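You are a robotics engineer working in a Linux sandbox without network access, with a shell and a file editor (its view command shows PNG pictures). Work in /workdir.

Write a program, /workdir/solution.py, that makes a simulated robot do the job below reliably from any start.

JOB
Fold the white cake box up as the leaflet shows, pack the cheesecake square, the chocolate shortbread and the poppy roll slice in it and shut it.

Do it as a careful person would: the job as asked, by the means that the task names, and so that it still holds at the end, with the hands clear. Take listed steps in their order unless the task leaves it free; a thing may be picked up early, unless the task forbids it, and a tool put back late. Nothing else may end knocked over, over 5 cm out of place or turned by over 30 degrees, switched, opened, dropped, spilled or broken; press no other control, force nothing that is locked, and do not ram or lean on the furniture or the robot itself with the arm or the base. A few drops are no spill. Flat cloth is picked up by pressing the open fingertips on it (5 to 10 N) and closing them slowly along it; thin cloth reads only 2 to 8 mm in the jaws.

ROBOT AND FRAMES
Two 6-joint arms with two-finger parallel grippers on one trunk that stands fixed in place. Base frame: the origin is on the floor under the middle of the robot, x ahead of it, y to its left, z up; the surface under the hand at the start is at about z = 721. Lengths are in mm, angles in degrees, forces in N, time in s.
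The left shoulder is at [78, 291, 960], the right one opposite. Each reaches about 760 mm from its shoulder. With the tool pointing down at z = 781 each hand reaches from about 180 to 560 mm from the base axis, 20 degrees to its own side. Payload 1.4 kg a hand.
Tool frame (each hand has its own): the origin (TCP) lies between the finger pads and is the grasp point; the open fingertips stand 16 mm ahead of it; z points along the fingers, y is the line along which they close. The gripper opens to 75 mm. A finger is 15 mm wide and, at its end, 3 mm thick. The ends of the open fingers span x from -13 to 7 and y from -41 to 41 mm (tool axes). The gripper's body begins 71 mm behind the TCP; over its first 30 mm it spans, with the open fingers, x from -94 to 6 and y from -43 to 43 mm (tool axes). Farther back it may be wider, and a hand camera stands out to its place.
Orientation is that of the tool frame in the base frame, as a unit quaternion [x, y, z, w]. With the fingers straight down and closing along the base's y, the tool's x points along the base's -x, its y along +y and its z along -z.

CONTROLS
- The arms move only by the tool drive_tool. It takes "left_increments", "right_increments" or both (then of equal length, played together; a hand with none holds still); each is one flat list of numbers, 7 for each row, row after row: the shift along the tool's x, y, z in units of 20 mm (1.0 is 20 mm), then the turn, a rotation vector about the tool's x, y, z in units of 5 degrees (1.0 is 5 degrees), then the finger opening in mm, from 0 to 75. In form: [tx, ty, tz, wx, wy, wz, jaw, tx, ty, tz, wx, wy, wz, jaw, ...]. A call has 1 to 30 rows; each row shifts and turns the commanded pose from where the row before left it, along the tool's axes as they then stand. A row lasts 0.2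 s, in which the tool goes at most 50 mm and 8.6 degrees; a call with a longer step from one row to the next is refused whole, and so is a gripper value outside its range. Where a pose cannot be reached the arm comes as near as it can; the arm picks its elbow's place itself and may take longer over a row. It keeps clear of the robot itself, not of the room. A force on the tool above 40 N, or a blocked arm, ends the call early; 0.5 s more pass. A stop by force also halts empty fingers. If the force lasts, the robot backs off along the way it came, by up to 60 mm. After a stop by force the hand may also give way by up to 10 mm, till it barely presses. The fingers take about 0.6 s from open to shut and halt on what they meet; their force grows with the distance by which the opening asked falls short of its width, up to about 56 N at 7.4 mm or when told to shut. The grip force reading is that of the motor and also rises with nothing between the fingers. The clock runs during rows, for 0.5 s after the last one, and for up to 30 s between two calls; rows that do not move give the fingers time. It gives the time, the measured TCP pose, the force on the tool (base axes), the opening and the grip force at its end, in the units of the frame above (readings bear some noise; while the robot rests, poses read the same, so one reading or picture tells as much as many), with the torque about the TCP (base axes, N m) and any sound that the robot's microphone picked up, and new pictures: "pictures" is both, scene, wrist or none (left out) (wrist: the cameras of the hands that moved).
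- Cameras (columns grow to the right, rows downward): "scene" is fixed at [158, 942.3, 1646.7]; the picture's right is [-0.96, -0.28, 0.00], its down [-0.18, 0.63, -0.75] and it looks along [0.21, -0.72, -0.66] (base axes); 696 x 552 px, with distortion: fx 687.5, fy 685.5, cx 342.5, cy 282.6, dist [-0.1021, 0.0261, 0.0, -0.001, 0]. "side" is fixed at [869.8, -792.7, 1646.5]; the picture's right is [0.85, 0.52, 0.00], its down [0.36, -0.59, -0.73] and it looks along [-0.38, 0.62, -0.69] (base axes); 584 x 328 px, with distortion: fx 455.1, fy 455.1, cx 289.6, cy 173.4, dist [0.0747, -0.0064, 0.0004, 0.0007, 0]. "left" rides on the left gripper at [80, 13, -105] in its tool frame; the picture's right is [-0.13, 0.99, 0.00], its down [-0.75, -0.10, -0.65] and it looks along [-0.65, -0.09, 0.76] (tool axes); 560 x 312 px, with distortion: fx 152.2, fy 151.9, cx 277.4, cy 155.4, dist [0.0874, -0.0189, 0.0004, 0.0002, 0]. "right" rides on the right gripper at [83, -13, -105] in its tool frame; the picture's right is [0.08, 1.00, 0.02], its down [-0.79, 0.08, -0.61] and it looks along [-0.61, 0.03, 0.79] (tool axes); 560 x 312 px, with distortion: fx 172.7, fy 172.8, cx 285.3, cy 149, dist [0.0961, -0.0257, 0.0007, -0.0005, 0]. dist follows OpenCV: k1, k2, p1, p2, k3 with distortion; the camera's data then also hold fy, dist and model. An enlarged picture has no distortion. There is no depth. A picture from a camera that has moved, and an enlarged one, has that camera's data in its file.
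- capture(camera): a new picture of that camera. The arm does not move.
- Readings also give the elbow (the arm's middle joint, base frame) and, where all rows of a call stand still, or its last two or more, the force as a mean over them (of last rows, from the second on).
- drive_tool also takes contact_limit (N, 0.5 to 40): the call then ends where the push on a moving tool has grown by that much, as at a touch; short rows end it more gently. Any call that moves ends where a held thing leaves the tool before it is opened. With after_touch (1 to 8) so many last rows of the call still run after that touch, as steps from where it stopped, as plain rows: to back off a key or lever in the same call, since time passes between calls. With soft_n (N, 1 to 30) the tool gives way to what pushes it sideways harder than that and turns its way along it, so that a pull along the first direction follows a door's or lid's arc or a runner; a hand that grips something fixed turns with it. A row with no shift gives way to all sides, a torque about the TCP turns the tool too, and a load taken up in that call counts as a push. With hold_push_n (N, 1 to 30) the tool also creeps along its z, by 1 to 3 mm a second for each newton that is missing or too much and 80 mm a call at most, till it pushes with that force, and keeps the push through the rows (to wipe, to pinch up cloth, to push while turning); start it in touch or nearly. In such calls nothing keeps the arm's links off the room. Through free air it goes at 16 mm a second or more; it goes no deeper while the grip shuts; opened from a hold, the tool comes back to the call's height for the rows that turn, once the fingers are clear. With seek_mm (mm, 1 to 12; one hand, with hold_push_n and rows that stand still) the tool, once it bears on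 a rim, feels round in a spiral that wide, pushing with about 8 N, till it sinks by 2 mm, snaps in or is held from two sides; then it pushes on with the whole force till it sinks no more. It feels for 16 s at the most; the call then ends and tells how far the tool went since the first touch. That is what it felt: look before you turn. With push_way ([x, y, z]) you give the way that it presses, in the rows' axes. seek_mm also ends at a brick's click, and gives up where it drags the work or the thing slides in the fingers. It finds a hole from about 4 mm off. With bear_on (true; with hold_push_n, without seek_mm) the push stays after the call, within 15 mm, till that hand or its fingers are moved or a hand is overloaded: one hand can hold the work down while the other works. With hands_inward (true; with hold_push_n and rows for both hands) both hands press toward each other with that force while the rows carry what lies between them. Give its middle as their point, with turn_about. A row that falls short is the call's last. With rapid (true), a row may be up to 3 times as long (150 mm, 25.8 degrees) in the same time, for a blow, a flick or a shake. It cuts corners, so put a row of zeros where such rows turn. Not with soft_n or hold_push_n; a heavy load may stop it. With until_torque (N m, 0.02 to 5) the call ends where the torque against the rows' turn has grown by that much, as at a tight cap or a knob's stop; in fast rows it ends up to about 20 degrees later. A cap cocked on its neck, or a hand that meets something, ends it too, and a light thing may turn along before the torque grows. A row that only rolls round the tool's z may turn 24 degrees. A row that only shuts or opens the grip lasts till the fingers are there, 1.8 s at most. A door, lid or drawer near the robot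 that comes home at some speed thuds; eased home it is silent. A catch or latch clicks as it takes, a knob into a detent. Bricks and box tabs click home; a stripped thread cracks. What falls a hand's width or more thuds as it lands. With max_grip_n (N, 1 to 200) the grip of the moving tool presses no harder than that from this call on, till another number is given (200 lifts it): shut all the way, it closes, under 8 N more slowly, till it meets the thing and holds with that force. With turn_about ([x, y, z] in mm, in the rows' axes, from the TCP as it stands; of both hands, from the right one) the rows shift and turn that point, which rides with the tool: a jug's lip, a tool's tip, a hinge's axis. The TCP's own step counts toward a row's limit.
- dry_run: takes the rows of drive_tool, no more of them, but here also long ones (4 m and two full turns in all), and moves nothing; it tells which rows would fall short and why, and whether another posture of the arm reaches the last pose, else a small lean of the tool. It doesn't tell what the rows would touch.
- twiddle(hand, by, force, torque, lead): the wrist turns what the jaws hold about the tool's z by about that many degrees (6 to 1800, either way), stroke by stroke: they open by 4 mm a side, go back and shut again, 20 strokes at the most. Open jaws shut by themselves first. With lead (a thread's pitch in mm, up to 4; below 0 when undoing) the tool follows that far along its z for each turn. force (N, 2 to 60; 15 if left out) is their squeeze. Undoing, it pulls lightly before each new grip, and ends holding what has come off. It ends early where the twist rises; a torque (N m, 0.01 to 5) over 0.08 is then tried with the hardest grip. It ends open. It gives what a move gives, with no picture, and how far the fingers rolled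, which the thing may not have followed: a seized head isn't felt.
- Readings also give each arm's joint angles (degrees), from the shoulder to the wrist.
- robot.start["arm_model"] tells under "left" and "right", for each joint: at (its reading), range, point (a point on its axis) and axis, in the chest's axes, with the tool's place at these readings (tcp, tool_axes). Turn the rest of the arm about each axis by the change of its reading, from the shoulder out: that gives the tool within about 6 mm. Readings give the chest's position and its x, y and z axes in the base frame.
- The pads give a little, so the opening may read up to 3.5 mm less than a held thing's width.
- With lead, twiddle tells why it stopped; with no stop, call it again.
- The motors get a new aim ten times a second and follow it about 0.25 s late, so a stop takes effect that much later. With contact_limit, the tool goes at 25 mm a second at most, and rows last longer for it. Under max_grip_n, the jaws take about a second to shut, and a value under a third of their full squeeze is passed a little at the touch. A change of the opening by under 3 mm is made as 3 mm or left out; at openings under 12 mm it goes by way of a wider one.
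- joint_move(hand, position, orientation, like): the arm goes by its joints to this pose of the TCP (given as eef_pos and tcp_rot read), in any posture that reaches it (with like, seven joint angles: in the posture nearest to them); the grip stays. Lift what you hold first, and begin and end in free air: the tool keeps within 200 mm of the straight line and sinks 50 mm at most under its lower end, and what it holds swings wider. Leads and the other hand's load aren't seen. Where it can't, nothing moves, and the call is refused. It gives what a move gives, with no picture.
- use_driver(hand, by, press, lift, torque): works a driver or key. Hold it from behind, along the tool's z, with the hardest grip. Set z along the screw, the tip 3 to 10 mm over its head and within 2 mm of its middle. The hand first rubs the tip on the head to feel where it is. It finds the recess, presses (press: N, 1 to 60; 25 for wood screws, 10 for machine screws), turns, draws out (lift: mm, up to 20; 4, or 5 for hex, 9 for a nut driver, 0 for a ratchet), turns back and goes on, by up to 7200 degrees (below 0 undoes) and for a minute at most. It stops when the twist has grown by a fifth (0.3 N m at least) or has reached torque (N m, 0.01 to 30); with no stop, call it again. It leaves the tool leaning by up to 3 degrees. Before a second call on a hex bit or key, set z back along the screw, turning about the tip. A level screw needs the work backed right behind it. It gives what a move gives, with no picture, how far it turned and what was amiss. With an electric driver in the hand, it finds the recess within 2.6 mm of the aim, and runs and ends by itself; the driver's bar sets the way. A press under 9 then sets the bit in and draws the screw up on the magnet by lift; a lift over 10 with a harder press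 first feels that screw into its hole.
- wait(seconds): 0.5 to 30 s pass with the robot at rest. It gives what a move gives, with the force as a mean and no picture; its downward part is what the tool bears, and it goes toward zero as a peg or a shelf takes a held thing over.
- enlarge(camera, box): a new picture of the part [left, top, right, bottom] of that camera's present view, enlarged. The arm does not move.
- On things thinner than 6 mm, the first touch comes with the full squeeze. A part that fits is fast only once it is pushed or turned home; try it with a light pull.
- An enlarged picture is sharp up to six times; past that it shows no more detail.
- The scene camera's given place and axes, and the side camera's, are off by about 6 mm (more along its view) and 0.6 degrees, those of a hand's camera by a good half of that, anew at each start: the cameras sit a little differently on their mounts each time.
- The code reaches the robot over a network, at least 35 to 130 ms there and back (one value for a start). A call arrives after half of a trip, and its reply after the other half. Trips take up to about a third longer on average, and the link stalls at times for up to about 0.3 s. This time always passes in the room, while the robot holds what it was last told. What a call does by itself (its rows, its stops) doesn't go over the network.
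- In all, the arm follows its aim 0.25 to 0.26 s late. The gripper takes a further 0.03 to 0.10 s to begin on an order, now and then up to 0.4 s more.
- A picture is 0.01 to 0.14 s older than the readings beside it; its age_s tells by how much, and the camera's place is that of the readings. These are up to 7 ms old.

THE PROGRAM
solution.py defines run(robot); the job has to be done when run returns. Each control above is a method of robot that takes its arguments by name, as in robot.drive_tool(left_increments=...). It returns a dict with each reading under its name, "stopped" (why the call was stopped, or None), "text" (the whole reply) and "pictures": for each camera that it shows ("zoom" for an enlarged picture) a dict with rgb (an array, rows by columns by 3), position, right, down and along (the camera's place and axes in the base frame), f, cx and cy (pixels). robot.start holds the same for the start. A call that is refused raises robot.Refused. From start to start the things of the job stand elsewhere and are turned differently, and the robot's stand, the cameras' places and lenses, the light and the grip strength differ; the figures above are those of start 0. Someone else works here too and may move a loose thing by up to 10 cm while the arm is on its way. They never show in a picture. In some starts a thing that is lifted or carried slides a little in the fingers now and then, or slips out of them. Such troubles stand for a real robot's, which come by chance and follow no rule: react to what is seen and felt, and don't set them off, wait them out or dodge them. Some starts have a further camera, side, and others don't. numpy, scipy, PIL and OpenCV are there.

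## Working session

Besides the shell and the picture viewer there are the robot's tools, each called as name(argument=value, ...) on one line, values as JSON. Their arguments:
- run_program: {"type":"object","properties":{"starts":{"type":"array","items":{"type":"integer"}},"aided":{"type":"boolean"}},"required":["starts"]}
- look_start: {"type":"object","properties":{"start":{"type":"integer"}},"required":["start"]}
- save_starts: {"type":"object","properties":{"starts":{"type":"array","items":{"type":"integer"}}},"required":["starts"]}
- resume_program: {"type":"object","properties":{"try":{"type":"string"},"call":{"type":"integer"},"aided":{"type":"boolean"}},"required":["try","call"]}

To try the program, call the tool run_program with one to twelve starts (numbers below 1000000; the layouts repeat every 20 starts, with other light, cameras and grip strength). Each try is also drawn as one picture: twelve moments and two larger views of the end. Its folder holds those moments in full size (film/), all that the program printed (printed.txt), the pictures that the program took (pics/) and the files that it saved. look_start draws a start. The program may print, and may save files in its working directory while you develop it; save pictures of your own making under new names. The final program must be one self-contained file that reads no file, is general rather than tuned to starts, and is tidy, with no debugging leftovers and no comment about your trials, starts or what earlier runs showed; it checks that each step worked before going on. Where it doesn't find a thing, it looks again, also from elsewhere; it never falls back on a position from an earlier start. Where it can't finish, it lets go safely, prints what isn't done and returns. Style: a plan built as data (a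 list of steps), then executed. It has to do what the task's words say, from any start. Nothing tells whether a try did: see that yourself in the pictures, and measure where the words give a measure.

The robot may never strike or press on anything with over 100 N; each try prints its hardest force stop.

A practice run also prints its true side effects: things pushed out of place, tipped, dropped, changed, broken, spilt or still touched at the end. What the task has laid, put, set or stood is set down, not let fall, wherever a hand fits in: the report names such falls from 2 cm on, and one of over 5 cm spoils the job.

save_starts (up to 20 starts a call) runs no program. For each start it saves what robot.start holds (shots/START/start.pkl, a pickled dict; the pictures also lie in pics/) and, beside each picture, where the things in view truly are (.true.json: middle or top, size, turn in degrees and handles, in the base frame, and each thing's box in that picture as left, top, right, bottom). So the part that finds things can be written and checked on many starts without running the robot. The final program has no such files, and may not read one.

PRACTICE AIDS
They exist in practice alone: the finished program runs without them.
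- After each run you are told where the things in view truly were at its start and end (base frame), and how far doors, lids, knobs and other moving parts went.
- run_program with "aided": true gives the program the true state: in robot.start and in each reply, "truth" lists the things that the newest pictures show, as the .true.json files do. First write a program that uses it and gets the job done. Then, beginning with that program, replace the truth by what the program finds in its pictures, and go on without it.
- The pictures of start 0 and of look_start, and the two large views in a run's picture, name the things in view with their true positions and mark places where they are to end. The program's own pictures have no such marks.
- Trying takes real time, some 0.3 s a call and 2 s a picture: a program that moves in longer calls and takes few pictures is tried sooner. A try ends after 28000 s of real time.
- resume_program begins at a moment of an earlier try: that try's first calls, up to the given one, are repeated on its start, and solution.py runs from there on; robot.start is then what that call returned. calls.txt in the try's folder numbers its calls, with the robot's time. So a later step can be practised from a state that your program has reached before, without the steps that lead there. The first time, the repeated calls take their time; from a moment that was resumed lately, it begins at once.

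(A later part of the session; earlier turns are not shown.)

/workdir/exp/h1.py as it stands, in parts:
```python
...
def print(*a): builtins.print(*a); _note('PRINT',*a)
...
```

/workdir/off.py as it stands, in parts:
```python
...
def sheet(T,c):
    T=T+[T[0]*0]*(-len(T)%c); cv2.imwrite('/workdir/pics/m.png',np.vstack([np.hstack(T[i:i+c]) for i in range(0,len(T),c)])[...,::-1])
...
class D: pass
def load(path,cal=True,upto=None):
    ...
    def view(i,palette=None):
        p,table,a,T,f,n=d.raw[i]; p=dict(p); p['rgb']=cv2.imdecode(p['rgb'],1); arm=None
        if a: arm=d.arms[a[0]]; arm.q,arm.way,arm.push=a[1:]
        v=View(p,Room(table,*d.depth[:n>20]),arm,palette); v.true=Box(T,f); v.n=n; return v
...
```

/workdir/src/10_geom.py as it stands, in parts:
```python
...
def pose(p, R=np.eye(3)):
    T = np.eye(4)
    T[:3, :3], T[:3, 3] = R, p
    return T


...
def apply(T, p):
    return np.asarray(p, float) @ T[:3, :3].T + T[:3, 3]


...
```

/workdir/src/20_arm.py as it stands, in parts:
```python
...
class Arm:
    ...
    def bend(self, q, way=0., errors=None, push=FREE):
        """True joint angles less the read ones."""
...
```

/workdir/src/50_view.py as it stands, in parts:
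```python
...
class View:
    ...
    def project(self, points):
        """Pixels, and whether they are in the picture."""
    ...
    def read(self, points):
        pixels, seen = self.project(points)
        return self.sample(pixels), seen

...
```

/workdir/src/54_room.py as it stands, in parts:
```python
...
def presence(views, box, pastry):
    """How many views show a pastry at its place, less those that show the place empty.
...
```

```bash
cd /workdir && cat src/54_room.py src/56_look.py
```

```text
# ---------------------------------------------------------------- the table and the pastries

TALL = 290.                                         # taken for the height of what can't be seen past
NEXT_TABLE = 55.                                    # and of what adjoins the table's ends
PASTRIES = {"cheesecake square": 4, "chocolate shortbread": 4, "poppy roll slice": 20}     # corners; the paler first

Pastry = namedtuple("Pastry", "foot yaw width height corners tilt", defaults=[0.])


def footprint(points):
    """The cells of the map under a cloud of points."""
    marks = np.zeros(GROUND.shape[:2], np.uint8)
    marks[cells(points)] = 1
    return cv2.morphologyEx(marks, cv2.MORPH_CLOSE, np.ones((5, 5))) > 0


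def votes(views, z):
    """For each cell at some height: how many views see table, white and baked things there."""
    return sum(view.kinds(GROUND + z * Z) * 1 for view in views)


def chart_room(views, table, covered):
    """For each cell: how far it lies from the table's near edge, and how high things may stand on it.

    Whatever stands on a cell is lower than any ray that passes over it and ends on the table,
    unless it is the flank of something tall, which may overhang."""
    blue, white, baked = votes(views, table)
    framed = sum(view.project(GROUND + table * Z)[1] * 1 for view in views)
    bare = np.uint8(blue >= np.maximum(np.clip((white + baked) / 2, 1, 3), framed / 5))
    bare = cv2.morphologyEx(bare, cv2.MORPH_OPEN, disc(2))
    patches = cv2.connectedComponents(cv2.morphologyEx(bare | covered, cv2.MORPH_CLOSE, disc(2)))[1]
    clear = patches == np.median(patches[covered])
    seen = clear & (bare > 0)
    front = GROUND[seen.argmax(0), np.arange(seen.shape[1])][seen.any(0)]
    floor = (white + baked)[cells(front - 16 * X)] > 1
    pairs = np.random.default_rng(0).choice(front, (300, 2))
    origin, inward = max(((a, unit(np.cross(b - a, Z))) for a, b in pairs if b[1] > a[1]),
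                         key=lambda line: (np.abs((front - line[0]) @ line[1]) < 5) @ (floor + .1))
    depth, along = (GROUND - origin) @ inward, GROUND @ np.cross(Z, inward)
    ends = np.percentile(along[seen & (np.abs(depth - 90) < 80)], (.3, 99.7))
    beyond = np.maximum(along - ends[1], ends[0] - along)
    heights = np.full(bare.shape, TALL, np.float32)
    for height in (110, 80, 55, 35, 20, 10):
        heights[votes(views, table + height)[0] >= 2] = height
    under_arms = (from_shelf(GROUND + SHELF[0][2] * Z) < 70) & (white + baked < 4)
    heights[clear | under_arms | (depth < 12)] = 0
    heights[(beyond > -20) & (heights > NEXT_TABLE)] = NEXT_TABLE
    heights = cv2.medianBlur(cv2.morphologyEx(heights, cv2.MORPH_OPEN, disc(2)), 5)
    sideways = cv2.line(0 * disc(45), *np.int32(np.rint(45 + np.outer((45, -45), inward[:2] * (1, -1)))).tolist(), 1)
    overhung = cv2.dilate(cv2.morphologyEx(np.uint8(heights == TALL), cv2.MORPH_OPEN, disc(8)), sideways)
    heights[(overhung > 0) & (heights > 0)] = TALL
    return depth, np.where((beyond > 8) & ~covered, np.clip(beyond - 50, NEXT_TABLE, TALL), heights)


def attitude(pastry):
    return rot(Z, pastry.yaw) @ rot(X, pastry.tilt)


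def upended(pastry):
    return abs(pastry.tilt) > 20


def sided(pastry):
    """Whether it matters from which side a pastry is taken."""
    return pastry.corners == 4 or upended(pastry)


def prism(pastry):
    angles = (np.arange(pastry.corners) + .5) * 360 / pastry.corners
    ring = np.c_[cosd(angles), sind(angles), 0 * angles] * pastry.width / 2 / cosd(180 / pastry.corners)
    points = np.r_[ring - pastry.height / 2 * Z, ring + pastry.height / 2 * Z] @ attitude(pastry).T
    return pastry.foot + points - points[:, 2].min() * Z


def fit_pastry(views, box, guess, spread):
    """Fit place, turn, width, height and tilt to the outline; gives the share of it that then fits."""
    def shaped(x):
        return Pastry(guess.foot + [*x[:2], 0], *(guess[1:4] + x[2:5]), guess.corners, guess.tilt + x[5])

    x, spread = np.zeros(6), vec(*spread, 12 if upended(guess) else .01)
    for reach in (10, 7, 5, 3, 2):
        corners, rows, misses, count = prism(shaped(x)), [np.zeros((0, 6))], [[]], 0
        moves = np.stack([prism(shaped(x + step)) - corners for step in np.eye(6)], -1)
        for view in views:
            pixels, seen = view.project(corners)
            if not seen.all():
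                continue
            hull = cv2.convexHull(np.float32(pixels), returnPoints=False)[:, 0]
            sides = pixels[np.roll(hull, -1)] - pixels[hull]
            lengths = np.linalg.norm(sides, axis=1)
            at = np.interp((np.arange(48) + .5) / 48 * lengths.sum(), np.r_[0, lengths.cumsum()], np.arange(len(hull) + 1))
            side, share = at.astype(int), (at % 1)[:, None]
            mix = np.eye(len(corners))[hull[side]] * (1 - share) + np.eye(len(corners))[np.roll(hull, -1)[side]] * share
            normals = sides[side, ::-1] * [1, -1] / lengths[side, None]
            light, tone = view.profiles(mix @ pixels, normals, reach)
            tone = np.clip(tone, 1, 3.5)
            fall, rise = tone[:, :-4] - tone[:, 4:], light[:, 4:] - light[:, :-4]
            plain = (light[:, 4:] > -1.3) & ~box.hides(view.T[:3, 3], mix @ corners + 2 * Z)[:, None]
            offsets, found = best_steps(fall * (1 + np.clip(4 * rise, 0, 1)) * plain, reach, .5)
            rows.append(np.einsum("ni,nc,cij->nj", view.leverage(mix @ corners, normals), mix, moves)[found])
            misses.append(offsets[found] - .5)
            count += (found | plain[:, -1]).sum()
        J, miss, scale = np.vstack(rows), np.hstack(misses), max(1, reach / 2.5)
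        weight = (scale + miss ** 2 / scale) ** -2
        x += np.linalg.solve(J.T @ (J * weight[:, None]) + np.diag(spread ** -2), J.T @ (weight * miss) - x / spread ** 2)
    return shaped(x), (np.abs(miss) < 1.2).sum() / max(count, 30)


def presence(views, box, pastry):
    """How many views show a pastry at its place, less those that show the place empty.

    A sheen takes most of the colour out of a glaze, but leaves it darker and warmer than card."""
    points, total = pastry.foot + np.mgrid[-10:11:10, -10:11:10, 13:14].reshape(3, -1).T, 0.
    for view in views:
        samples, seen = view.read(points)
        light, tone = samples[seen & ~box.hides(view.T[:3, 3], points)].T
        baked = tone > np.where(light < -.6, 1.42, 2)
        total += (baked.sum() - (~baked & (light > -.7)).sum()) / len(points)
    return total


def find_pastries(views, box, where, names):
    """Those of some pastries that lie on certain cells of the map."""
    points = GROUND[where] + (box.T[2, 3] + 11) * Z
    blue, white, baked = sum(view.kinds(points) * (1 - box.hides(view.T[:3, 3], points)) for view in views)
    evidence = np.zeros(where.shape, np.float32)
    evidence[where] = baked > 1.5 * (blue + white)
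    evidence, found = cv2.filter2D(evidence, -1, np.float32(disc(6) / disc(6).sum())), []
    lies = [(0, 20, 0), (0, 4, 0), (30, 4, 0), (60, 4, 0)]
    if len(names) == 1:
        lies += product(range(0, 360, 40), [PASTRIES[names[0]]], [75])
    while evidence.max() > (.35 if len(names) == 1 else .55) and len(found) < 12:
        foot = GROUND.reshape(-1, 3)[cv2.blur(evidence, (3, 3)).argmax()] + box.T[2, 3] * Z
        evidence[around(foot) < 46] = 0
        near = sorted((view for view in views if view.kinds(foot[None] + 12 * Z)[2]),
                      key=lambda view: np.linalg.norm(view.T[:3, 3] - foot))[:8]
        pastry, share = max((fit_pastry(near, box, Pastry(foot, yaw, 51., 21., corners, tilt), (15, 15, 25, 3, 2))
                             for yaw, corners, tilt in lies), key=lambda f: f[1] - .08 * upended(f[0]))
        top = pastry.foot + pastry.height * Z + np.mgrid[-15:16:6, -15:16:6, :1].reshape(3, -1).T
        if share > (.65 if len(near) > 4 else .55) and where[cells(pastry.foot)]:
            found.append((share, np.median([view.read(top)[0][:, 0] for view in near]), pastry))
    distinct = []
    for _, light, pastry in sorted(found, key=lambda f: -f[0]):
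        if all(np.linalg.norm(pastry.foot - other.foot) > 40 for _, other in distinct):
            distinct.append((light, pastry))
    named = {}
    for corners in set(PASTRIES.values()):
        alike = [name for name in PASTRIES if name in names and PASTRIES[name] == corners]
        shaped = [f for f in distinct if f[1].corners == corners][:len(alike)]
        named.update(zip(alike, (pastry for _, pastry in sorted(shaped, key=lambda f: -f[0]))))
    return named


# ---------------------------------------------------------------- looking

class Eyes:
    """Keeps track of the box and of what stands round it."""

    def __init__(self, rig):
        self.rig, self.box, self.heights, self.pastries = rig, None, None, {}
        self.haunts = {}                            # where each pastry was last found
        self.palettes, self.scene = {}, None        # what the survey tells about the cameras

    def snap(self, camera):
        picture = self.rig.robot.capture(camera=camera)["pictures"][camera]
        view = View(picture, self.rig.room, self.rig.arms.get(camera), self.palettes.get(camera))
        if camera == "scene" and self.scene is not None:
            view.T = view.given = self.scene
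        return view

    def aboard(self, name):
        """Whether a pastry lies on the card."""
        return name in self.pastries and self.box.hides(self.pastries[name].foot + 12 * Z, self.pastries[name].foot[None] - 5 * Z)[0]

    def believe(self, box):
        for name in filter(self.aboard, PASTRIES):
            pastry, shift = self.pastries[name], box.T @ inv(self.box.T)
            self.pastries[name] = pastry._replace(foot=apply(shift, pastry.foot), yaw=pastry.yaw + heading(shift[:3, 0]))
        self.box, self.rig.clutter = box, cKDTree(box.cloud())

    def overview(self):
        """Pictures of the whole table from both hands."""
        rig, views = self.rig, []
        for hand in sorted(HANDS, key=lambda h: rig.arms[h].side * rig.arms[h].goal[1, 3]):
            arm = rig.arms[hand]
            rig.park(rig.other(hand))
            rig.travel(hand, placed([290, 70 * arm.side, rig.room.table + 215], downward(180, 8)), 75)
            views.append(self.snap(hand))
            rig.park(hand)
            views.append(self.snap(hand))
        return views

    def over_box(self):
        """Pictures of what the box's walls hide from afar."""
        rig = self.rig
        for hand, arm in rig.arms.items():
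            rig.park(rig.other(hand))
            for ahead, pitch in product((130, 90, 50, 10), (0, -15, -30)):
                spot = self.box.at("base", 0, -90, 135) + [ahead, 110 * arm.side, 0]
                T = placed(spot, downward(heading(arm.foot - spot), pitch))
                q, spare = arm.ik(T)
                if spare > 8 and rig.gaps(hand, q, 75).min() > 22 and rig.route(hand, T) is not None:
                    rig.travel(hand, T, 75)
                    yield self.snap(hand)
                    break
        yield self.snap("scene")

    def chart(self, views, blank):
        """Map the table and find the pastries in pictures that all show the flat blank at one place."""
        shares = [support([view], blank)[0] for view in views if len(view.match(blank, 2).points) > 60]
        if len(shares) < 4 or sorted(shares)[1] < .35:
            raise Failure("the flat blank is not seen lying still")
        self.pastries, self.haunts = {}, {}
        self.believe(blank)
        table = blank.T[2, 3] - CARD / 2
        depth, self.heights = chart_room(views, table, footprint(blank.cloud()))
        self.rig.room = Room(table, depth)
        self.seek(views, PASTRIES)

    def seek(self, views, names):
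        """Search the table for some pastries; once found, they are not sought where other things stood."""
        room = self.rig.room
        where = (room.depth > 0) & (around(370 * X) < 560) & (cv2.erode(np.float32(self.heights), disc(5)) < TALL)
        if set(names) <= set(self.haunts):
            where &= np.any([self.heights < 2, *(around(self.haunts[name]) < 125 for name in names)], 0)
        for name in set(self.pastries) - set(names):
            where &= around(self.pastries[name].foot) > 42
        bulky = cv2.dilate(cv2.erode(np.uint8(self.heights > 55), disc(6)), disc(9))
        for name, pastry in find_pastries(views, self.box, where, names).items():
            note("found", name, pastry.foot)
            self.pastries[name], self.haunts[name] = pastry, pastry.foot
            self.heights = np.minimum(self.heights, np.where(around(pastry.foot) < np.where(bulky, 46, 100), 1, TALL))
        self.furnish()

    def furnish(self, but=None):
        """Tell the arms what stands on the table."""
        heights, room = np.float32(self.heights), self.rig.room
        for pastry in (self.pastries[name] for name in self.pastries if name != but and not self.aboard(name)):
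            outline = cv2.convexHull(np.int32(np.transpose(cells(prism(pastry))[::-1])))
            heights = cv2.fillPoly(heights.copy(), [outline], np.ptp(prism(pastry)[:, 2]) + 6)
        self.rig.room = Room(room.table, room.depth, heights)

    def stances(self, view, count):
        """Postures from which pictures of the blank tell most about the errors of a view's arm."""
        rig, arm, random = self.rig, view.arm, np.random.default_rng(1)
        probe, choices = copy(view), []
        outline = apply(self.box.T, EDGES.point[EDGES.cut])
        for _ in range(3000):
            tip = self.box.at("base", *random.uniform([-140, -350, 65], [140, 200, 170]))
            T = placed(tip, turn(random.uniform(-.65, .65, 3) * [1, 1, 0]) @ downward(random.uniform(0, 360)))
            q, spare = arm.ik(T)
            if spare < 12 or len(choices) >= 12 * count:
                continue
            probe.posture, probe.T = (q, 0., FREE), T @ probe.mount
            pixels, seen = probe.project(outline)
            if np.mean(seen & (pixels[:, 1] < probe.c[1] + 10)) > .4 and (rig.gaps(arm.name, q, 75) > (45, 25, 45)).all():
                sway = probe.sway()
                sway = np.r_[sway[:3] - skew(tip) @ sway[3:], 300 * sway[3:]]
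                choices.append((T, q, np.c_[sway, np.eye(6)[:, :3], np.r_[np.cross(Z, tip), 300 * Z] / 57]))
        doubt, chosen = np.diag(np.r_[Arm.SPREAD, 5, 5, 5, .5] ** 2), []
        for _ in range(min(count, len(choices))):
            gains = [np.linalg.det(np.eye(6) + J @ doubt @ J.T) for _, _, J in choices]
            chosen.append(choices.pop(int(np.argmax(gains))))
            J = chosen[-1][2]
            doubt = np.linalg.inv(np.linalg.inv(doubt) + J.T @ J)
        while chosen:
            yield chosen.pop(int(np.argmin([np.abs(q - arm.q).sum() for _, q, _ in chosen])))[0]

    def survey(self):
        """Find the flat blank, and learn the errors of arms and cameras from its known outline."""
        rig, arms = self.rig, list(self.rig.arms.values())
        first = {camera: self.snap(camera) for camera in rig.robot.start["pictures"]}
        views = [*first.values(), *self.overview()]
        self.chart(views, find_blank(views, arms, rig.room.table))
        for hand in HANDS:
            for T in self.stances(first[hand], 10):
                if rig.route(hand, T) is not None:
                    rig.travel(hand, T)
                    views.append(self.snap(hand))
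            rig.park(hand)
        for view in (view for view in views if not view.arm):
            view.given = self.box.T @ inv(search([view], self.box, [0], 60).T) @ view.T
        self.chart(views, fit(views, self.box, {}, (12, 8, 5, 3, 2, 2), arms)[0])
        self.scene = first["scene"].T
        self.palettes = {"scene": first["scene"].palette, **{
            arm.name: np.median([view.palette for view in views if view.arm is arm], 0) for arm in arms}}

    def watch_box(self, expected=None, elsewhere=False):
        """See how the box lies and is folded; gives the views."""
        views = self.overview() if elsewhere else [self.snap(hand) for hand in HANDS]
        views.append(self.snap("scene"))
        box = track(views, self.box, expected or {})
        share, count = support(views, box)
        note("share", share * 100, count)
        if share < .38 or count < 40:
            raise Failure("the box is not to be made out")
        self.believe(box)
        return views

    def look(self, expected=None, elsewhere=False):
        """Watch the box, and follow the pastries that have left their places."""
        views = self.watch_box(expected, elsewhere)
        gone = [name for name in PASTRIES if name not in self.pastries or presence(views, self.box, self.pastries[name]) < -.5]
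        if gone:
            note("gone", gone)
            self.seek(views, gone)
        return views

    def sees(self, name):
        """Look for a pastry, from elsewhere if need be; tells whether it is found."""
        def shown(views):
            return name in self.pastries and presence(views, self.box, self.pastries[name]) > .4

        views = []
        for source in (self.look, self.over_box, partial(self.look, elsewhere=True)):
            views = [view for view in views if view.arm] + list(source())
            if not shown(views):
                self.seek(views, [name])
            if shown(views):
                return True
        return False

    def locate(self, name):
        """A pastry where it is seen or, if it is hidden, where a close look is to be taken for it."""
        if not self.sees(name) and name not in self.pastries:
            raise Failure(f"the {name} is not to be seen")
        return self.pastries[name]

    def inspect(self, hand, name):
        """A pastry as a hand sees it from close by; a small shift is put down to that one view in part."""
        known, view = self.pastries[name], self.snap(hand)
        guesses = [known._replace(foot=known.foot + [x, y, 0], yaw=known.yaw + yaw)
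                   for x, y, yaw in product((0, -20, 20), (0, -20, 20), (0, -25, 25) if sided(known) else (0,))]
        pastry, share = max((fit_pastry([view], self.box, guess, (10, 10, 12 if sided(known) else .01, 2, 1.5)) for guess in guesses),
                            key=lambda f: f[1] - np.linalg.norm(f[0].foot - known.foot) / 300)
        note("inspect", share * 100, pastry.foot - known.foot, pastry.yaw - known.yaw, pastry.width)
        if share < .4 or presence([view], self.box, pastry) < -.3:
            del self.pastries[name]
            raise Failure(f"the {name} has moved")
        shift = pastry.foot - known.foot
        self.pastries[name] = pastry._replace(foot=known.foot + shift * np.clip(np.linalg.norm(shift) / 16, .45, 1))
        return self.pastries[name]
```

```bash
cd /workdir && cat exp/h1.py; cat off.py; cat src/70_plan.py
```

```text
import os,zlib,base64,builtins
_run,_co,_look,_survey,_note=run,carry_out,Eyes.look,Eyes.survey,note
DBG.update(stage=-1,cks={},G=np.eye(4),on=False)
def print(*a): builtins.print(*a); _note('PRINT',*a)
def note(*a):
    if a[0]=='share' and a[1]>45 or a[0]=='better' and not MOCK or a[0]=='found' and DBG['stage']==0: return
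    if a[0]=='STEP':
        rig,eyes=DBG['rig'],DBG['eyes']
        if a[1]==CFG.get('stop') or DBG['n']>CFG.get('calls',1e9): raise SystemExit
        DBG['on']=any(k in a[1] for k in CFG.get('trace',[]))
        DBG['cks'][DBG['n']]=zlib.compress(pickle.dumps(dict(stage=DBG['stage'],n=DBG['n'],G=DBG['G'],arms={h:x.__dict__ for h,x in rig.arms.items()},
            table=rig.room.table,depth=np.float16(rig.room.depth),box=eyes.box and (eyes.box.T,eyes.box.folds),true=(TRUE['box'].T,TRUE['box'].folds),
            pastries={k:tuple(p) for k,p in eyes.pastries.items()},cams=(eyes.palettes,eyes.scene),heights=eyes.heights)))
        a=('#%d'%DBG['n'],*a[1:],'cpu%d'%time.process_time())
    _note(*a)
def truth_box(): return TRUE['box'].moved(DBG['G']@pose(TRUE['box'].T[:3,3]*[1,1,0],TRUE['box'].T[:3,:3]))
def survey(s):
    _survey(s); t=TRUE['box'].T; DBG['G']=s.box.T@inv(pose(t[:3,3]*[1,1,0],t[:3,:3])); note('cal',xyw(s.box),list(s.pastries))
def look(s,expected=None,**k):
    if MOCK: s.believe(s.box.folded({n:a for n,a in (expected or {}).items() if s.box.folds[n]!=LATCHED.get(n)})); return []
    before=s.box; views=_look(s,expected,**k); DBG['looks'].append(([v.id for v in views],before.T,before.folds,expected,DBG['n']))
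    o=''
    if s.rig.reply.get('truth'):
        t=truth_box(); o=tstr()
        if CFG.get('true'): s.believe(t)
        else:
            e=(xyw(s.box)-xyw(t))[[0,1,3]]; o+='|'+(str(e) if (abs(e)>[2,2,1.5]).any() else '')+' '.join('%s%+d'%(AB[n],s.box.folds[n]-t.folds[n]) for n in AB if abs(s.box.folds[n]-t.folds[n])>4)
    else: o=str(xyw(s.box)[[0,1,3]].round())+' '.join('%s=%d'%(AB[n],s.box.folds[n]) for n in AB if abs(s.box.folds[n]-before.folds[n])>2)
    if len(o)>1: note('  look#%d'%DBG['n'],o)
    return views
Eyes.survey,Eyes.look=survey,look
def carry_out(stage,rig,eyes):
    DBG.update(rig=rig,eyes=eyes); DBG['stage']+=1
    if CK and DBG['stage']<CK['stage']: return
    if CK and DBG['stage']==CK['stage']:
        for h,x in rig.arms.items(): x.__dict__.update(CK['arms'][h])
        if MOCK:
            for h,x in rig.arms.items(): rig.robot.r.T[h]=x.command
        DBG.update(n=CK['n'],G=CK['G']); rig.room=Room(CK['table'],np.float32(CK['depth'])); eyes.heights=CK['heights']; TRUE['box']=Box(*CK['true'])
        eyes.believe(Box(*CK['box'])); eyes.pastries={k:Pastry(*p) for k,p in CK['pastries'].items()}; eyes.palettes,eyes.scene=CK.get('cams',({0:0},None)); eyes.furnish()
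    return _co(stage,rig,eyes)
def run(robot):
    global CK
    if MOCK and len(MOCK)>1: CK=MOCK[1]
    if MOCK: Eyes.watch_box=lambda s: []; Eyes.sees=lambda s,name: True; Eyes.inspect=lambda s,hand,name: s.pastries[name]
    CK=CK and pickle.loads(zlib.decompress(base64.b64decode(CK) if isinstance(CK,str) else CK))
    robot=Counted(robot)
    if CK: robot.start=dict(robot.start,pictures={})
    try: _run(robot)
    except SystemExit: pass
    finally: _note('END',DBG['n'],tstr(True),'t%d cpu%d'%(DBG['rig'].reply['time'],time.process_time())); dump(DBG['rig'],DBG['eyes'],cks=DBG['cks'],G=DBG['G'])
_fi=Folder.__init__
def _finit(s,*a):
    _fi(s,*a)
    if CK: s.creased={n for n,a in CK['box'][1].items() if a>80}
Folder.__init__=_finit
import glob,pickle,sys
def note(*a): pass
exec(''.join(open(f).read() for f in sorted(glob.glob('/workdir/src/*.py'))))
np.set_printoptions(precision=1,suppress=True,linewidth=200)
def start(n): return pickle.load(open(f'/workdir/shots/{n}/start.pkl','rb'))
import json,time
def things(n): return {t['name']:t for f in glob.glob(f'/workdir/shots/{n}/pics/*true.json') for t in json.load(open(f))['things']}
def draw(v,box,reach=3,k=2):
    I=cv2.resize(v.rgb,None,fx=k,fy=k,interpolation=cv2.INTER_CUBIC); m=v.match(box,reach)
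    for p,n,o,f,r in zip(v.project(m.points)[0],m.normals,m.offsets,m.found,m.rim):
        cv2.circle(I,tuple(np.int32(np.rint((p+.5)*k-.5))),1,((0,255,0) if r else (0,0,255)) if f and abs(o)<1.3 else (255,0,0),-1)
    return I
def sheet(T,c):
    T=T+[T[0]*0]*(-len(T)%c); cv2.imwrite('/workdir/pics/m.png',np.vstack([np.hstack(T[i:i+c]) for i in range(0,len(T),c)])[...,::-1])
def xyw(b): return np.r_[b.T[:3,3],heading(b.T[:3,0])]
class D: pass
def load(path,cal=True,upto=None):
    d=D(); d.__dict__.update(pickle.load(open(path+'/d.pkl','rb'))); d.arms={h:Arm(d.start,h) for h in HANDS}; d.raw=d.views
    if cal:
        for h in HANDS: d.arms[h].errors=d.errors[h]
    d.depth=[np.float32(pickle.loads(zlib.decompress(c))['depth']) for c in list(getattr(d,'cks',{}).values())[-1:]]
    def view(i,palette=None):
        p,table,a,T,f,n=d.raw[i]; p=dict(p); p['rgb']=cv2.imdecode(p['rgb'],1); arm=None
        if a: arm=d.arms[a[0]]; arm.q,arm.way,arm.push=a[1:]
        v=View(p,Room(table,*d.depth[:n>20]),arm,palette); v.true=Box(T,f); v.n=n; return v
    d.view=view; d.views=[view(i) for i in range(len(d.raw))[:upto]]
    return d
import zlib
def restore(n,ck=None):
    ck=pickle.loads(zlib.decompress(ck or open(f'/workdir/ck/{n}','rb').read()))
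    class R: pass
    R.start=dict(start(n),pictures={}); rig=Rig(R); eyes=Eyes(rig)
    for h,x in rig.arms.items(): x.__dict__.update(ck['arms'][h])
    rig.room=Room(ck['table'],np.float32(ck['depth'])); eyes.heights=ck['heights']; eyes.believe(Box(*ck['box'])); eyes.pastries={k:Pastry(*p) for k,p in ck['pastries'].items()}; eyes.furnish()
    return rig,eyes
def topview(rig,eyes,k=2):
    H=(rig.room.distances==0).sum(2)*8.; I=np.zeros(H.shape+(3,),np.uint8); I[:]=(90,130,220); I[rig.room.depth<0]=60; I[footprint(eyes.box.cloud())]+=30
    I[H>0]=np.c_[np.full((H>0).sum(),255),np.clip(255-H[H>0]*2.2,0,255),0*H[H>0]]
    return I
def flip(I,k=2): return cv2.resize(I[::-1,::-1],None,fx=k,fy=k,interpolation=0)


# ---------------------------------------------------------------- the plan

MISHAPS = Failure, ValueError, LookupError          # the latter two: pictures in which nothing can be fitted

# A step acts till it is done; where there is no test, the act checks itself. It may make some folds.
Step = namedtuple("Step", "title act done folds tries", defaults=[None, None, 4])


def make_plan(rig, eyes):
    """The job as a list of stages, each a list of steps that build on each other."""
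    folder, packer = Folder(rig, eyes), Packer(rig, eyes)

    def bent(name, least):
        return lambda: eyes.box.folds[name] >= least

    def stood(name, angle):
        return [Step(f"prise the {name} off the table", partial(folder.prise, name), bent(name, 24), {name: 30}, 15),
                Step(f"stand the {name} up", partial(folder.stand, name, angle), bent(name, 56), {name: 65}, 6)]

    def squared(name, force, angle):
        def done():
            return name in folder.creased and eyes.box.folds[name] >= rest_after(angle) - 5

        return [*stood(name, 127),
                Step(f"crease the {name} square", partial(folder.overfold, name, force, angle), done, {name: 85}, 6)]

    def ears(end):
        return [Step(f"turn the {name} in", partial(folder.ear, name), bent(name, 83), {name: 80})
                for name in (f"far {end} ear", f"near {end} ear")]

    cleared = Step("take the pastries off the card", packer.put_aside, lambda: not packer.on_card(), None, 6)
    return [[Step("find the blank", eyes.survey)],
            [cleared, *squared("far side", 14, 150)],
            squared("near side", 14, 150),
            [*ears("front"), Step("roll the front wall over the ears", folder.front, bent("inner wall", 80), CURLED)],
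            ears("back"),
            [cleared, Step("raise the back wall and the lid", folder.raise_back, None, {"back wall": 40, "lid": 10}, 5)],
            [*squared("far wing", 22, 160), *squared("near wing", 22, 160), *stood("flap", 122),
             *(Step(f"pack the {name}", partial(packer.pack, name), partial(packer.packed, name), None, 10) for name in PASTRIES)],
            [Step("shut the lid", folder.shut, folder.is_shut, {"back wall": 25, "lid": 25, "flap": 70}, 6)]]


def recover(step, failure, rig, eyes):
    """After a mishap: make room if it was lacking, let go, and take stock, from elsewhere if need be."""
    if isinstance(failure, Crowded):
        with suppress(Failure):
            Packer(rig, eyes).put_aside()
    else:
        rig.shunned += rig.chosen
    rig.retreat()
    if eyes.palettes:
        try:
            eyes.look(step.folds)
        except MISHAPS:
            eyes.look(step.folds, elsewhere=True)


def carry_out(stage, rig, eyes):
    """Work at the first step that is not done till all are; one that takes long is tried in other postures."""
    tried, passed, rig.shunned = [], [], []
    while step := next((s for s in stage if not (s.done() if s.done else s in passed)), None):
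        if tried.count(step) == step.tries:
            raise Failure(f"{step.tries} tries to {step.title} have failed")
        tried.append(step)
        if tried.count(step) > step.tries / 4:
            rig.shunned += rig.chosen
        note("STEP", step.title)
        try:
            eyes.look(step.act())
            passed.append(step)
        except MISHAPS as failure:
            print(f"Trouble on trying to {step.title}: {failure}")
            recover(step, failure, rig, eyes)


def run(robot):
    rig = Rig(robot)
    eyes = Eyes(rig)
    plan = make_plan(rig, eyes)
    try:
        while plan:
            carry_out(plan[0], rig, eyes)
            plan.pop(0)
        print("The box is folded, packed and shut.")
    except MISHAPS as failure:
        left = [step.title for stage in plan for step in stage if not (eyes.box and step.done and step.done())]
        print(f"Stopped, since {failure}. Not done: " + "; ".join(dict.fromkeys(left)))
    for hand in HANDS:
        with suppress(Failure):
            rig.park(hand)
```

```bash
cd /workdir && cat src/50_view.py | sed -n 1,95p; grep -n "def hides" -A14 src/30_box.py; sed -n 740,770p runs/072_start190/calls.txt | cut -c1-150
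```

```text
# ---------------------------------------------------------------- pictures

WIDEST = 3.2                                        # squared tangent up to which the lens model holds
GLARE = np.log(240 + 8)                             # brightness from which a picture is burnt out

Match = namedtuple("Match", "panel points normals rim offsets found")


def best_steps(strength, reach, least):
    """Where along each profile (half pixels apart) the likeliest step is, and if there is one."""
    offsets = (np.arange(strength.shape[1]) - (strength.shape[1] - 1) / 2) / 2
    peak = (strength >= np.roll(strength, 1, 1)) & (strength >= np.roll(strength, -1, 1)) & (strength > least)
    merit = (peak * np.minimum(strength, 3 * least) * np.exp(-(offsets / reach) ** 2))[:, 1:-1]
    i, j = np.arange(len(merit)), merit.argmax(1) + 1
    a, b, c = strength[i, j - 1], strength[i, j], strength[i, j + 1]
    return offsets[j] + (a - c) / np.minimum(a - 2 * b + c, -1e-3) / 4, merit.max(1) > 0


class View:
    """A picture and the place that it was taken from.

    Its layers are brightness and tone. Tone is red against blue: 0 on the table, 1 on white
    card, and far more on anything baked."""

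    def __init__(self, picture, room, arm=None, palette=None):
        self.rgb = np.asarray(picture["rgb"])
        self.f, self.c = vec(picture["f"], picture.get("fy", picture["f"])), vec(picture["cx"], picture["cy"])
        self.lens = np.array(picture.get("dist", np.zeros(5)), float)
        axes = np.array([picture["right"], picture["down"], picture["along"]]).T
        self.T = self.given = pose(picture["position"], Rotation.from_matrix(axes).as_matrix())
        self.room, self.arm = room, arm
        if arm:
            self.posture = arm.q, arm.way, arm.push
            self.mount = inv(arm.fk(arm.q)) @ self.given
            self.T = self.place(arm.errors)
        logs = np.log(cv2.GaussianBlur(self.rgb.astype(np.float32), (0, 0), .7) + 8)
        light, warmth = logs.mean(2), logs[..., 0] - logs[..., 2]
        white, cool, warm = self.palette = self.gauge(light, warmth) if palette is None else palette
        self.layers = np.float32(np.dstack([light - white, (warmth - cool) / (warm - cool)]))

    def gauge(self, light, warmth):
        """The brightness of white, and the warmth of table and card where the two meet."""
        self.layers = np.dstack([light, *(f(warmth, disc(3)) for f in (cv2.erode, cv2.dilate)),
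                                 cv2.erode(light, disc(3))])
        samples, seen = self.read(GROUND[30:160:2, 50:-50:2] + self.room.table * Z)
        bright, cool, warm, darkest = samples[seen].T if seen.any() else self.layers.reshape(-1, 4).T
        white = np.percentile(bright, 75)
        rim = (darkest > white - .7) & (warm - cool > .12) & (warm - cool < .7)
        return white, *((np.median(cool[rim]), np.median(warm[rim])) if rim.sum() > 8 else (-.2, .1))

    def place(self, errors):
        q, way, push = self.posture
        return self.arm.fk(q + self.arm.bend(q, way, errors, push)) @ twist(errors[6:12], self.mount[:3, 3]) @ self.mount

    def sway(self):
        """The camera's shift and turn for a unit of each of the arm's errors."""
        here = inv(self.place(self.arm.errors))
        moves = [self.place(self.arm.errors + step) @ here for step in .01 * np.eye(len(Arm.PRIOR))]
        return np.array([np.r_[T[:3, 3], rotvec(T[:3, :3])] for T in moves]).T / .01

    def project(self, points):
        """Pixels, and whether they are in the picture."""
        p = (points - self.T[:3, 3]) @ self.T[:3, :3]
        x, y = np.moveaxis(p[..., :2] / np.maximum(p[..., 2:], 1), -1, 0)
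        r = np.minimum(x * x + y * y, WIDEST)
        k1, k2, p1, p2 = self.lens[:4]
        grow = 1 + r * (k1 + k2 * r) + 2 * (p1 * y + p2 * x)
        pixels = np.stack([x * grow + p2 * r, y * grow + p1 * r], -1) * self.f + self.c
        size = np.array(self.rgb.shape[1::-1])
        return pixels, (p[..., 2] > 15) & (r < WIDEST) & (np.abs(pixels - size / 2) < size / 2 - 3).all(-1)

    def sample(self, pixels):
        return np.stack([map_coordinates(layer, np.moveaxis(pixels, -1, 0), order=1, mode="nearest")
                         for layer in self.layers.T], -1)

    def read(self, points):
        pixels, seen = self.project(points)
        return self.sample(pixels), seen

    def kinds(self, points):
        """Whether table, something white or something baked is seen in line with some points."""
        samples, seen = self.read(points)
        light, tone = np.moveaxis(samples, -1, 0)
        lit = seen & (light > -1.1) & (light < GLARE - self.palette[0])
        return np.array([lit & (tone > -.7) & (tone < .45), lit & (tone > .55) & (tone < 2), seen & (tone > 2)])

    def profiles(self, pixels, normals, reach):
        steps = np.arange(-reach - 1, reach + 1.1, .5)
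        return np.moveaxis(self.sample(pixels[:, None] + steps[:, None] * normals[:, None]), -1, 0)

    def leverage(self, points, normals):
        """Pixels along the normals for each millimetre that the points shift."""
        moved = self.project(points[:, None] + np.r_[np.zeros((1, 3)), np.eye(3) / 10])[0]
142:    def hides(self, eye, points):
143-        return (self.sight(eye, points) > 0).any(0)
144-
145-
146-FLAT = Box(np.eye(4))
147-LATCHED = dict.fromkeys([*family("front wall"), "far side", "far front ear", "near side", "near front ear"], 90)
740 1134.8 s drive_tool
741 1135.6 s joint_move
742 1136.4 s joint_move
743 1139.0 s drive_tool
744 1140.3 s drive_tool
745 1142.3 s drive_tool
746 1143.5 s drive_tool
747 1143.6 s capture
748 1143.8 s capture
749 1143.9 s capture
750 1145.0 s capture
751 1145.2 s capture
752 1145.3 s capture
753 1147.2 s drive_tool
754 1148.6 s drive_tool
755 1148.8 s capture
756 1148.9 s capture
757 1149.0 s capture
758 1149.4 s capture
759 1150.5 s drive_tool
760 1151.3 s drive_tool
761 1152.1 s drive_tool
762 1153.3 s drive_tool
763 1154.2 s drive_tool
764 1155.0 s drive_tool
765 1157.2 s drive_tool
766 1163.5 s drive_tool
767 1163.6 s capture
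768 1163.8 s capture
769 1163.9 s capture
770 1165.1 s drive_tool
```

```bash
cd /workdir && sed -n 1,130p src/40_rig.py
```

```text
# ---------------------------------------------------------------- moving

ARM_GAP = 18.                                       # least room between the two arms


def gap(a, b):
    """Least distance between two sets of balls."""
    (p, r), (q, s) = a, b
    p, q = p.reshape(-1, 3), q.reshape(-1, 3)
    return (cdist(p, q) - np.resize(r, len(p))[:, None] - np.resize(s, len(q))).min()


def raised(T, height):
    return pose(height * Z) @ T


def backed(T, distance):
    return T @ pose(-distance * Z)


class Rig:
    """Moves the two arms by true poses."""

    def __init__(self, robot):
        self.robot = robot
        self.reply = robot.start
        self.arms = {h: Arm(robot.start, h) for h in HANDS}
        self.heard = ""
        self.room = Room(721.)
        self.clutter = cKDTree(np.zeros((1, 3)))
        self.random = np.random.default_rng(0)
        self.chosen, self.shunned = [], []          # postures in use, and those that have led to a mishap

    def other(self, hand):
        return HANDS[hand == "left"]

    def take(self, reply):
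        self.reply = reply
        self.heard += reply.get("heard") or ""
        for arm in self.arms.values():
            arm.read(reply)

    def wait(self, seconds):
        self.take(self.robot.wait(seconds=seconds))

    def rows(self, paths):
        """The drive rows of {hand: [Way, ...]}, and the entry that each row belongs to."""
        rows, entries = {h: [] for h in paths}, []
        for i in range(max(map(len, paths.values()), default=0)):
            aims = {h: self.arms[h].aim(p[min(i, len(p) - 1)]) for h, p in paths.items()}
            n = 1 + int(max(max(apart(self.arms[h].command, T) / vec(45, 8)) for h, T in aims.items()))
            entries += [i] * n
            for h, T in aims.items():
                arm = self.arms[h]
                stops = [blend(arm.command, T, k / n) for k in range(n + 1)]
                for A, B in zip(stops, stops[1:]):
                    step = inv(A) @ B
                    rows[h].append([*step[:3, 3] / 20, *np.degrees(rotvec(step[:3, :3])) / 5, arm.jaw])
                arm.command = T
        return rows, entries

    def play(self, paths, slips=3, **options):
        """Drive the hands along their ways; the card may slip in the fingers so many times.

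        A pose that an arm can all but reach counts as reached."""
        resting = {h: [Way(arm.goal, arm.jaw, arm.push)] for h, arm in self.arms.items()}
        rows, entries = self.rows(paths)
        for i in range(0, len(entries), 30):
            try:
                self.take(self.robot.drive_tool(**options, **{
                    h + "_increments": [float(x) for r in rows[h][i:i + 30] for x in r] for h in rows}))
            except self.robot.Refused as refusal:
                self.anchor()
                raise Failure(refusal) from None
            trace(self, paths)
            why = self.reply["stopped"] or " ".join(f"{k}: {v}" for k, v in self.reply.items() if "out of reach" in k)
            if why:
                self.anchor()
                row, lack = re.search(r"row (\d+)", why), re.search(r"short by (\S+) mm and (\S+) deg", why)
                near = bool(lack) and max(map(float, lack.groups())) < 9
                if not (near or slips and "held thing" in why):
                    raise Failure(why)
                k = entries[min(i + (int(row[1]) if row else 30), len(entries)) - 1]
                rest = {**resting, **{h: p[min(k, len(p) - 1) + (near and h in why):] for h, p in paths.items()}}
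                return self.play({h: p for h, p in rest.items() if p}, slips - (not near))

    def anchor(self):
        """Make sure of the poses that the motors aim at, since rows only add to them."""
        for hand, arm in self.arms.items():
            for shift in ([0, 0, 0], [10, 0, 10], [25, 15 * arm.side, 25]):
                T = pose(shift) @ arm.reading
                try:
                    self.take(self.robot.joint_move(hand=hand, position=T[:3, 3].tolist(),
                                                    orientation=Rotation.from_matrix(T[:3, :3]).as_quat().tolist()))
                    break
                except self.robot.Refused:
                    T = arm.reading
            arm.restart(T)

    def line(self, hand, *goals, jaw=None, push=FREE, step=20., swing=5., after=None):
        """Rows along straight lines through the goals; the push changes gradually."""
        arm = self.arms[hand]
        at, opening, now = after or Way(arm.goal, arm.jaw, arm.push)
        poses, rows = [], []
        for goal in goals:
            n = 1 + int(max(apart(at, goal) / vec(step, swing)))
            poses += [blend(at, goal, (k + 1) / n) for k in range(n)]
            at = goal
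        while poses or np.linalg.norm(push - now) > 1e-6:
            now = push + (now - push) * max(0, 1 - 3 / (np.linalg.norm((push - now)[:3]) + 1e-9))
            rows.append(Way(poses.pop(0) if poses else at, opening if jaw is None else jaw, now))
        return rows

    def move(self, hand, *goals, **how):
        return self.play({hand: self.line(hand, *goals, **how)})

    def follow(self, hand, *knots, step=8., swing=4.):
        """Go through some ways, with pose and opening changing together."""
        arm = self.arms[hand]
        rows = []
        for a, b in zip((Way(arm.goal, arm.jaw, arm.push), *knots), knots):
            n = 1 + int(max(*apart(a.pose, b.pose) / vec(step, swing), abs(b.jaw - a.jaw) / 14))
            rows += [Way(blend(a.pose, b.pose, s), a.jaw + s * (b.jaw - a.jaw), a.push + s * (b.push - a.push))
                     for s in np.arange(1, n + 1) / n]
        self.play({hand: rows})

    def jaws(self, hand, opening, **options):
        arm = self.arms[hand]
        rows = 2 + int(abs(opening - arm.width) / 25)
        return self.play({hand: [Way(arm.goal, opening, arm.push)] * rows}, **options)
```

```bash
cd /workdir && cat > t13.py <<'E'
exec(open('/workdir/off.py').read())
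T=[]
for run in sorted(glob.glob('runs/06[0-9]*')+glob.glob('runs/07*')):
    try: d=load(run,upto=0)
    except Exception as e: continue
    inlook={i for l in d.looks for i in l[0]}
    out=[]
    for i in range(len(d.raw)-2):
        r=d.raw[i:i+3]
        if i in inlook or r[0][5]<300 or not(r[0][2] and r[1][2] and not r[2][2] and r[2][5]-r[0][5]==2): continue
        vs=[d.view(i),d.view(i+1)]
        res=[]
        for v in vs:
            tool=v.arm.fk(v.posture[0]+v.arm.bend(v.posture[0],v.posture[1],v.arm.errors,v.posture[2]))
            res.append((tool[2,3],v,tool))
        _,v,tool=min(res,key=lambda r:r[0])
        pal=pickle.loads(zlib.decompress(list(d.cks.values())[-1]))['cams'][0]
        v=d.view(i+(v.arm.name=='right'),pal.get(v.arm.name))
        far=Box(pose([0,0,-999]))
        p=presence([v],far,Pastry(apply(tool,BITE)-13*Z,0,50,20,4))
        out.append('%d:%.1f'%(v.n,p))
        if p<.6:
            I=v.rgb.copy()
            for q in v.project(apply(tool,BITE)+np.mgrid[-10:11:10,-10:11:10,:1].reshape(3,-1).T)[0]: cv2.circle(I,tuple(np.int32(q)),1,(0,255,0),-1)
            I=I[100:300,170:400].copy(); cv2.putText(I,run[5:]+' %d %.1f'%(v.n,p),(2,12),0,.4,(255,0,0)); T.append(I)
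    if out: print(run[5:],*out)
sheet(T,5)
E
python3 t13.py | cut -c1-100 | paste - - 
```

```text
060_start80 620:1.0 648:0.4 677:1.0	060_start82 488:1.0 530:1.0 561:0.9
060_start88 622:1.0 655:1.0 685:0.9	060_start89 693:1.0 737:1.0 767:1.0
060_start90 572:1.0 602:0.1 632:1.0	060_start93 635:1.0 680:0.8 721:1.0
063_start101 600:1.0 640:1.0 670:1.0	063_start103 663:1.0 716:1.0 753:1.0
063_start106 604:1.0 631:1.0 662:1.0	063_start107 588:1.0 616:1.0 644:1.0
063_start115 607:1.0 636:0.1 663:1.0	063_start117 641:1.0 669:1.0 700:0.9
063_start118 636:1.0 664:1.0 695:1.0	063_start119 653:1.0 686:1.0 715:1.0
064_start122 608:1.0 634:1.0 662:1.0	064_start124 670:0.8 703:0.0 734:1.0
064_start125 672:1.0 722:1.0 753:1.0	064_start131 585:1.0 628:1.0 659:1.0 686:0.9 711:0.9 762:0.9
064_start132 578:1.0 608:1.0 638:1.0	064_start134 685:-0.3 724:0.9 765:1.0
064_start136 574:1.0 603:0.0	065_start134 693:1.0
066_start136 601:-0.2 639:1.0	067_start140 727:1.0 760:0.6 790:1.0
067_start142 620:1.0 650:1.0 678:1.0	067_start144 640:1.0 696:0.0 723:1.0
067_start148 637:1.0 669:1.0 699:0.8	067_start150 632:0.3 674:0.6 701:1.0
067_start153 635:1.0 689:1.0 717:0.6	067_start154 663:1.0 692:1.0 721:1.0
067_start157 651:1.0 707:1.0 738:0.9	068_start150 659:1.0 700:0.7 731:1.0
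069_start161 582:1.0 626:0.3 656:1.0	069_start163 619:1.0 650:0.9 706:1.0
069_start165 645:1.0 685:1.0 716:1.0	069_start166 625:1.0
069_start167 658:1.0 727:1.0 780:0.9	069_start169 668:-0.1 698:1.0 727:0.8
069_start171 575:-0.6 615:1.0 648:1.0	069_start172 630:1.0 659:1.0 691:1.0
069_start175 420:-0.1 431:-1.0	069_start176 619:0.3 649:1.0 677:0.9
069_start178 571:1.0 599:1.0 628:1.0	069_start179 731:1.0 763:1.0 793:0.9
070_start166 690:1.0 720:1.0 749:1.0 777:1.0 805:1.0	071_start180 610:1.0 641:1.0 672:1.0
071_start182 600:1.0 629:1.0 659:1.0	071_start184 646:1.0 679:0.8 709:1.0
071_start185 656:1.0 687:1.0 719:1.0	071_start189 686:1.0 730:1.0 759:1.0
071_start191 576:1.0 606:1.0 637:0.9	071_start193 632:1.0 680:0.1 710:1.0
071_start194 646:1.0 675:1.0	071_start197 680:1.0 710:1.0 743:1.0
072_start187 662:1.0 693:1.0 721:1.0	072_start188 629:-0.3 661:0.3 690:1.0
072_start190 670:1.0 712:0.3 767:1.0	072_start194 703:1.0 730:1.0 765:1.0
```

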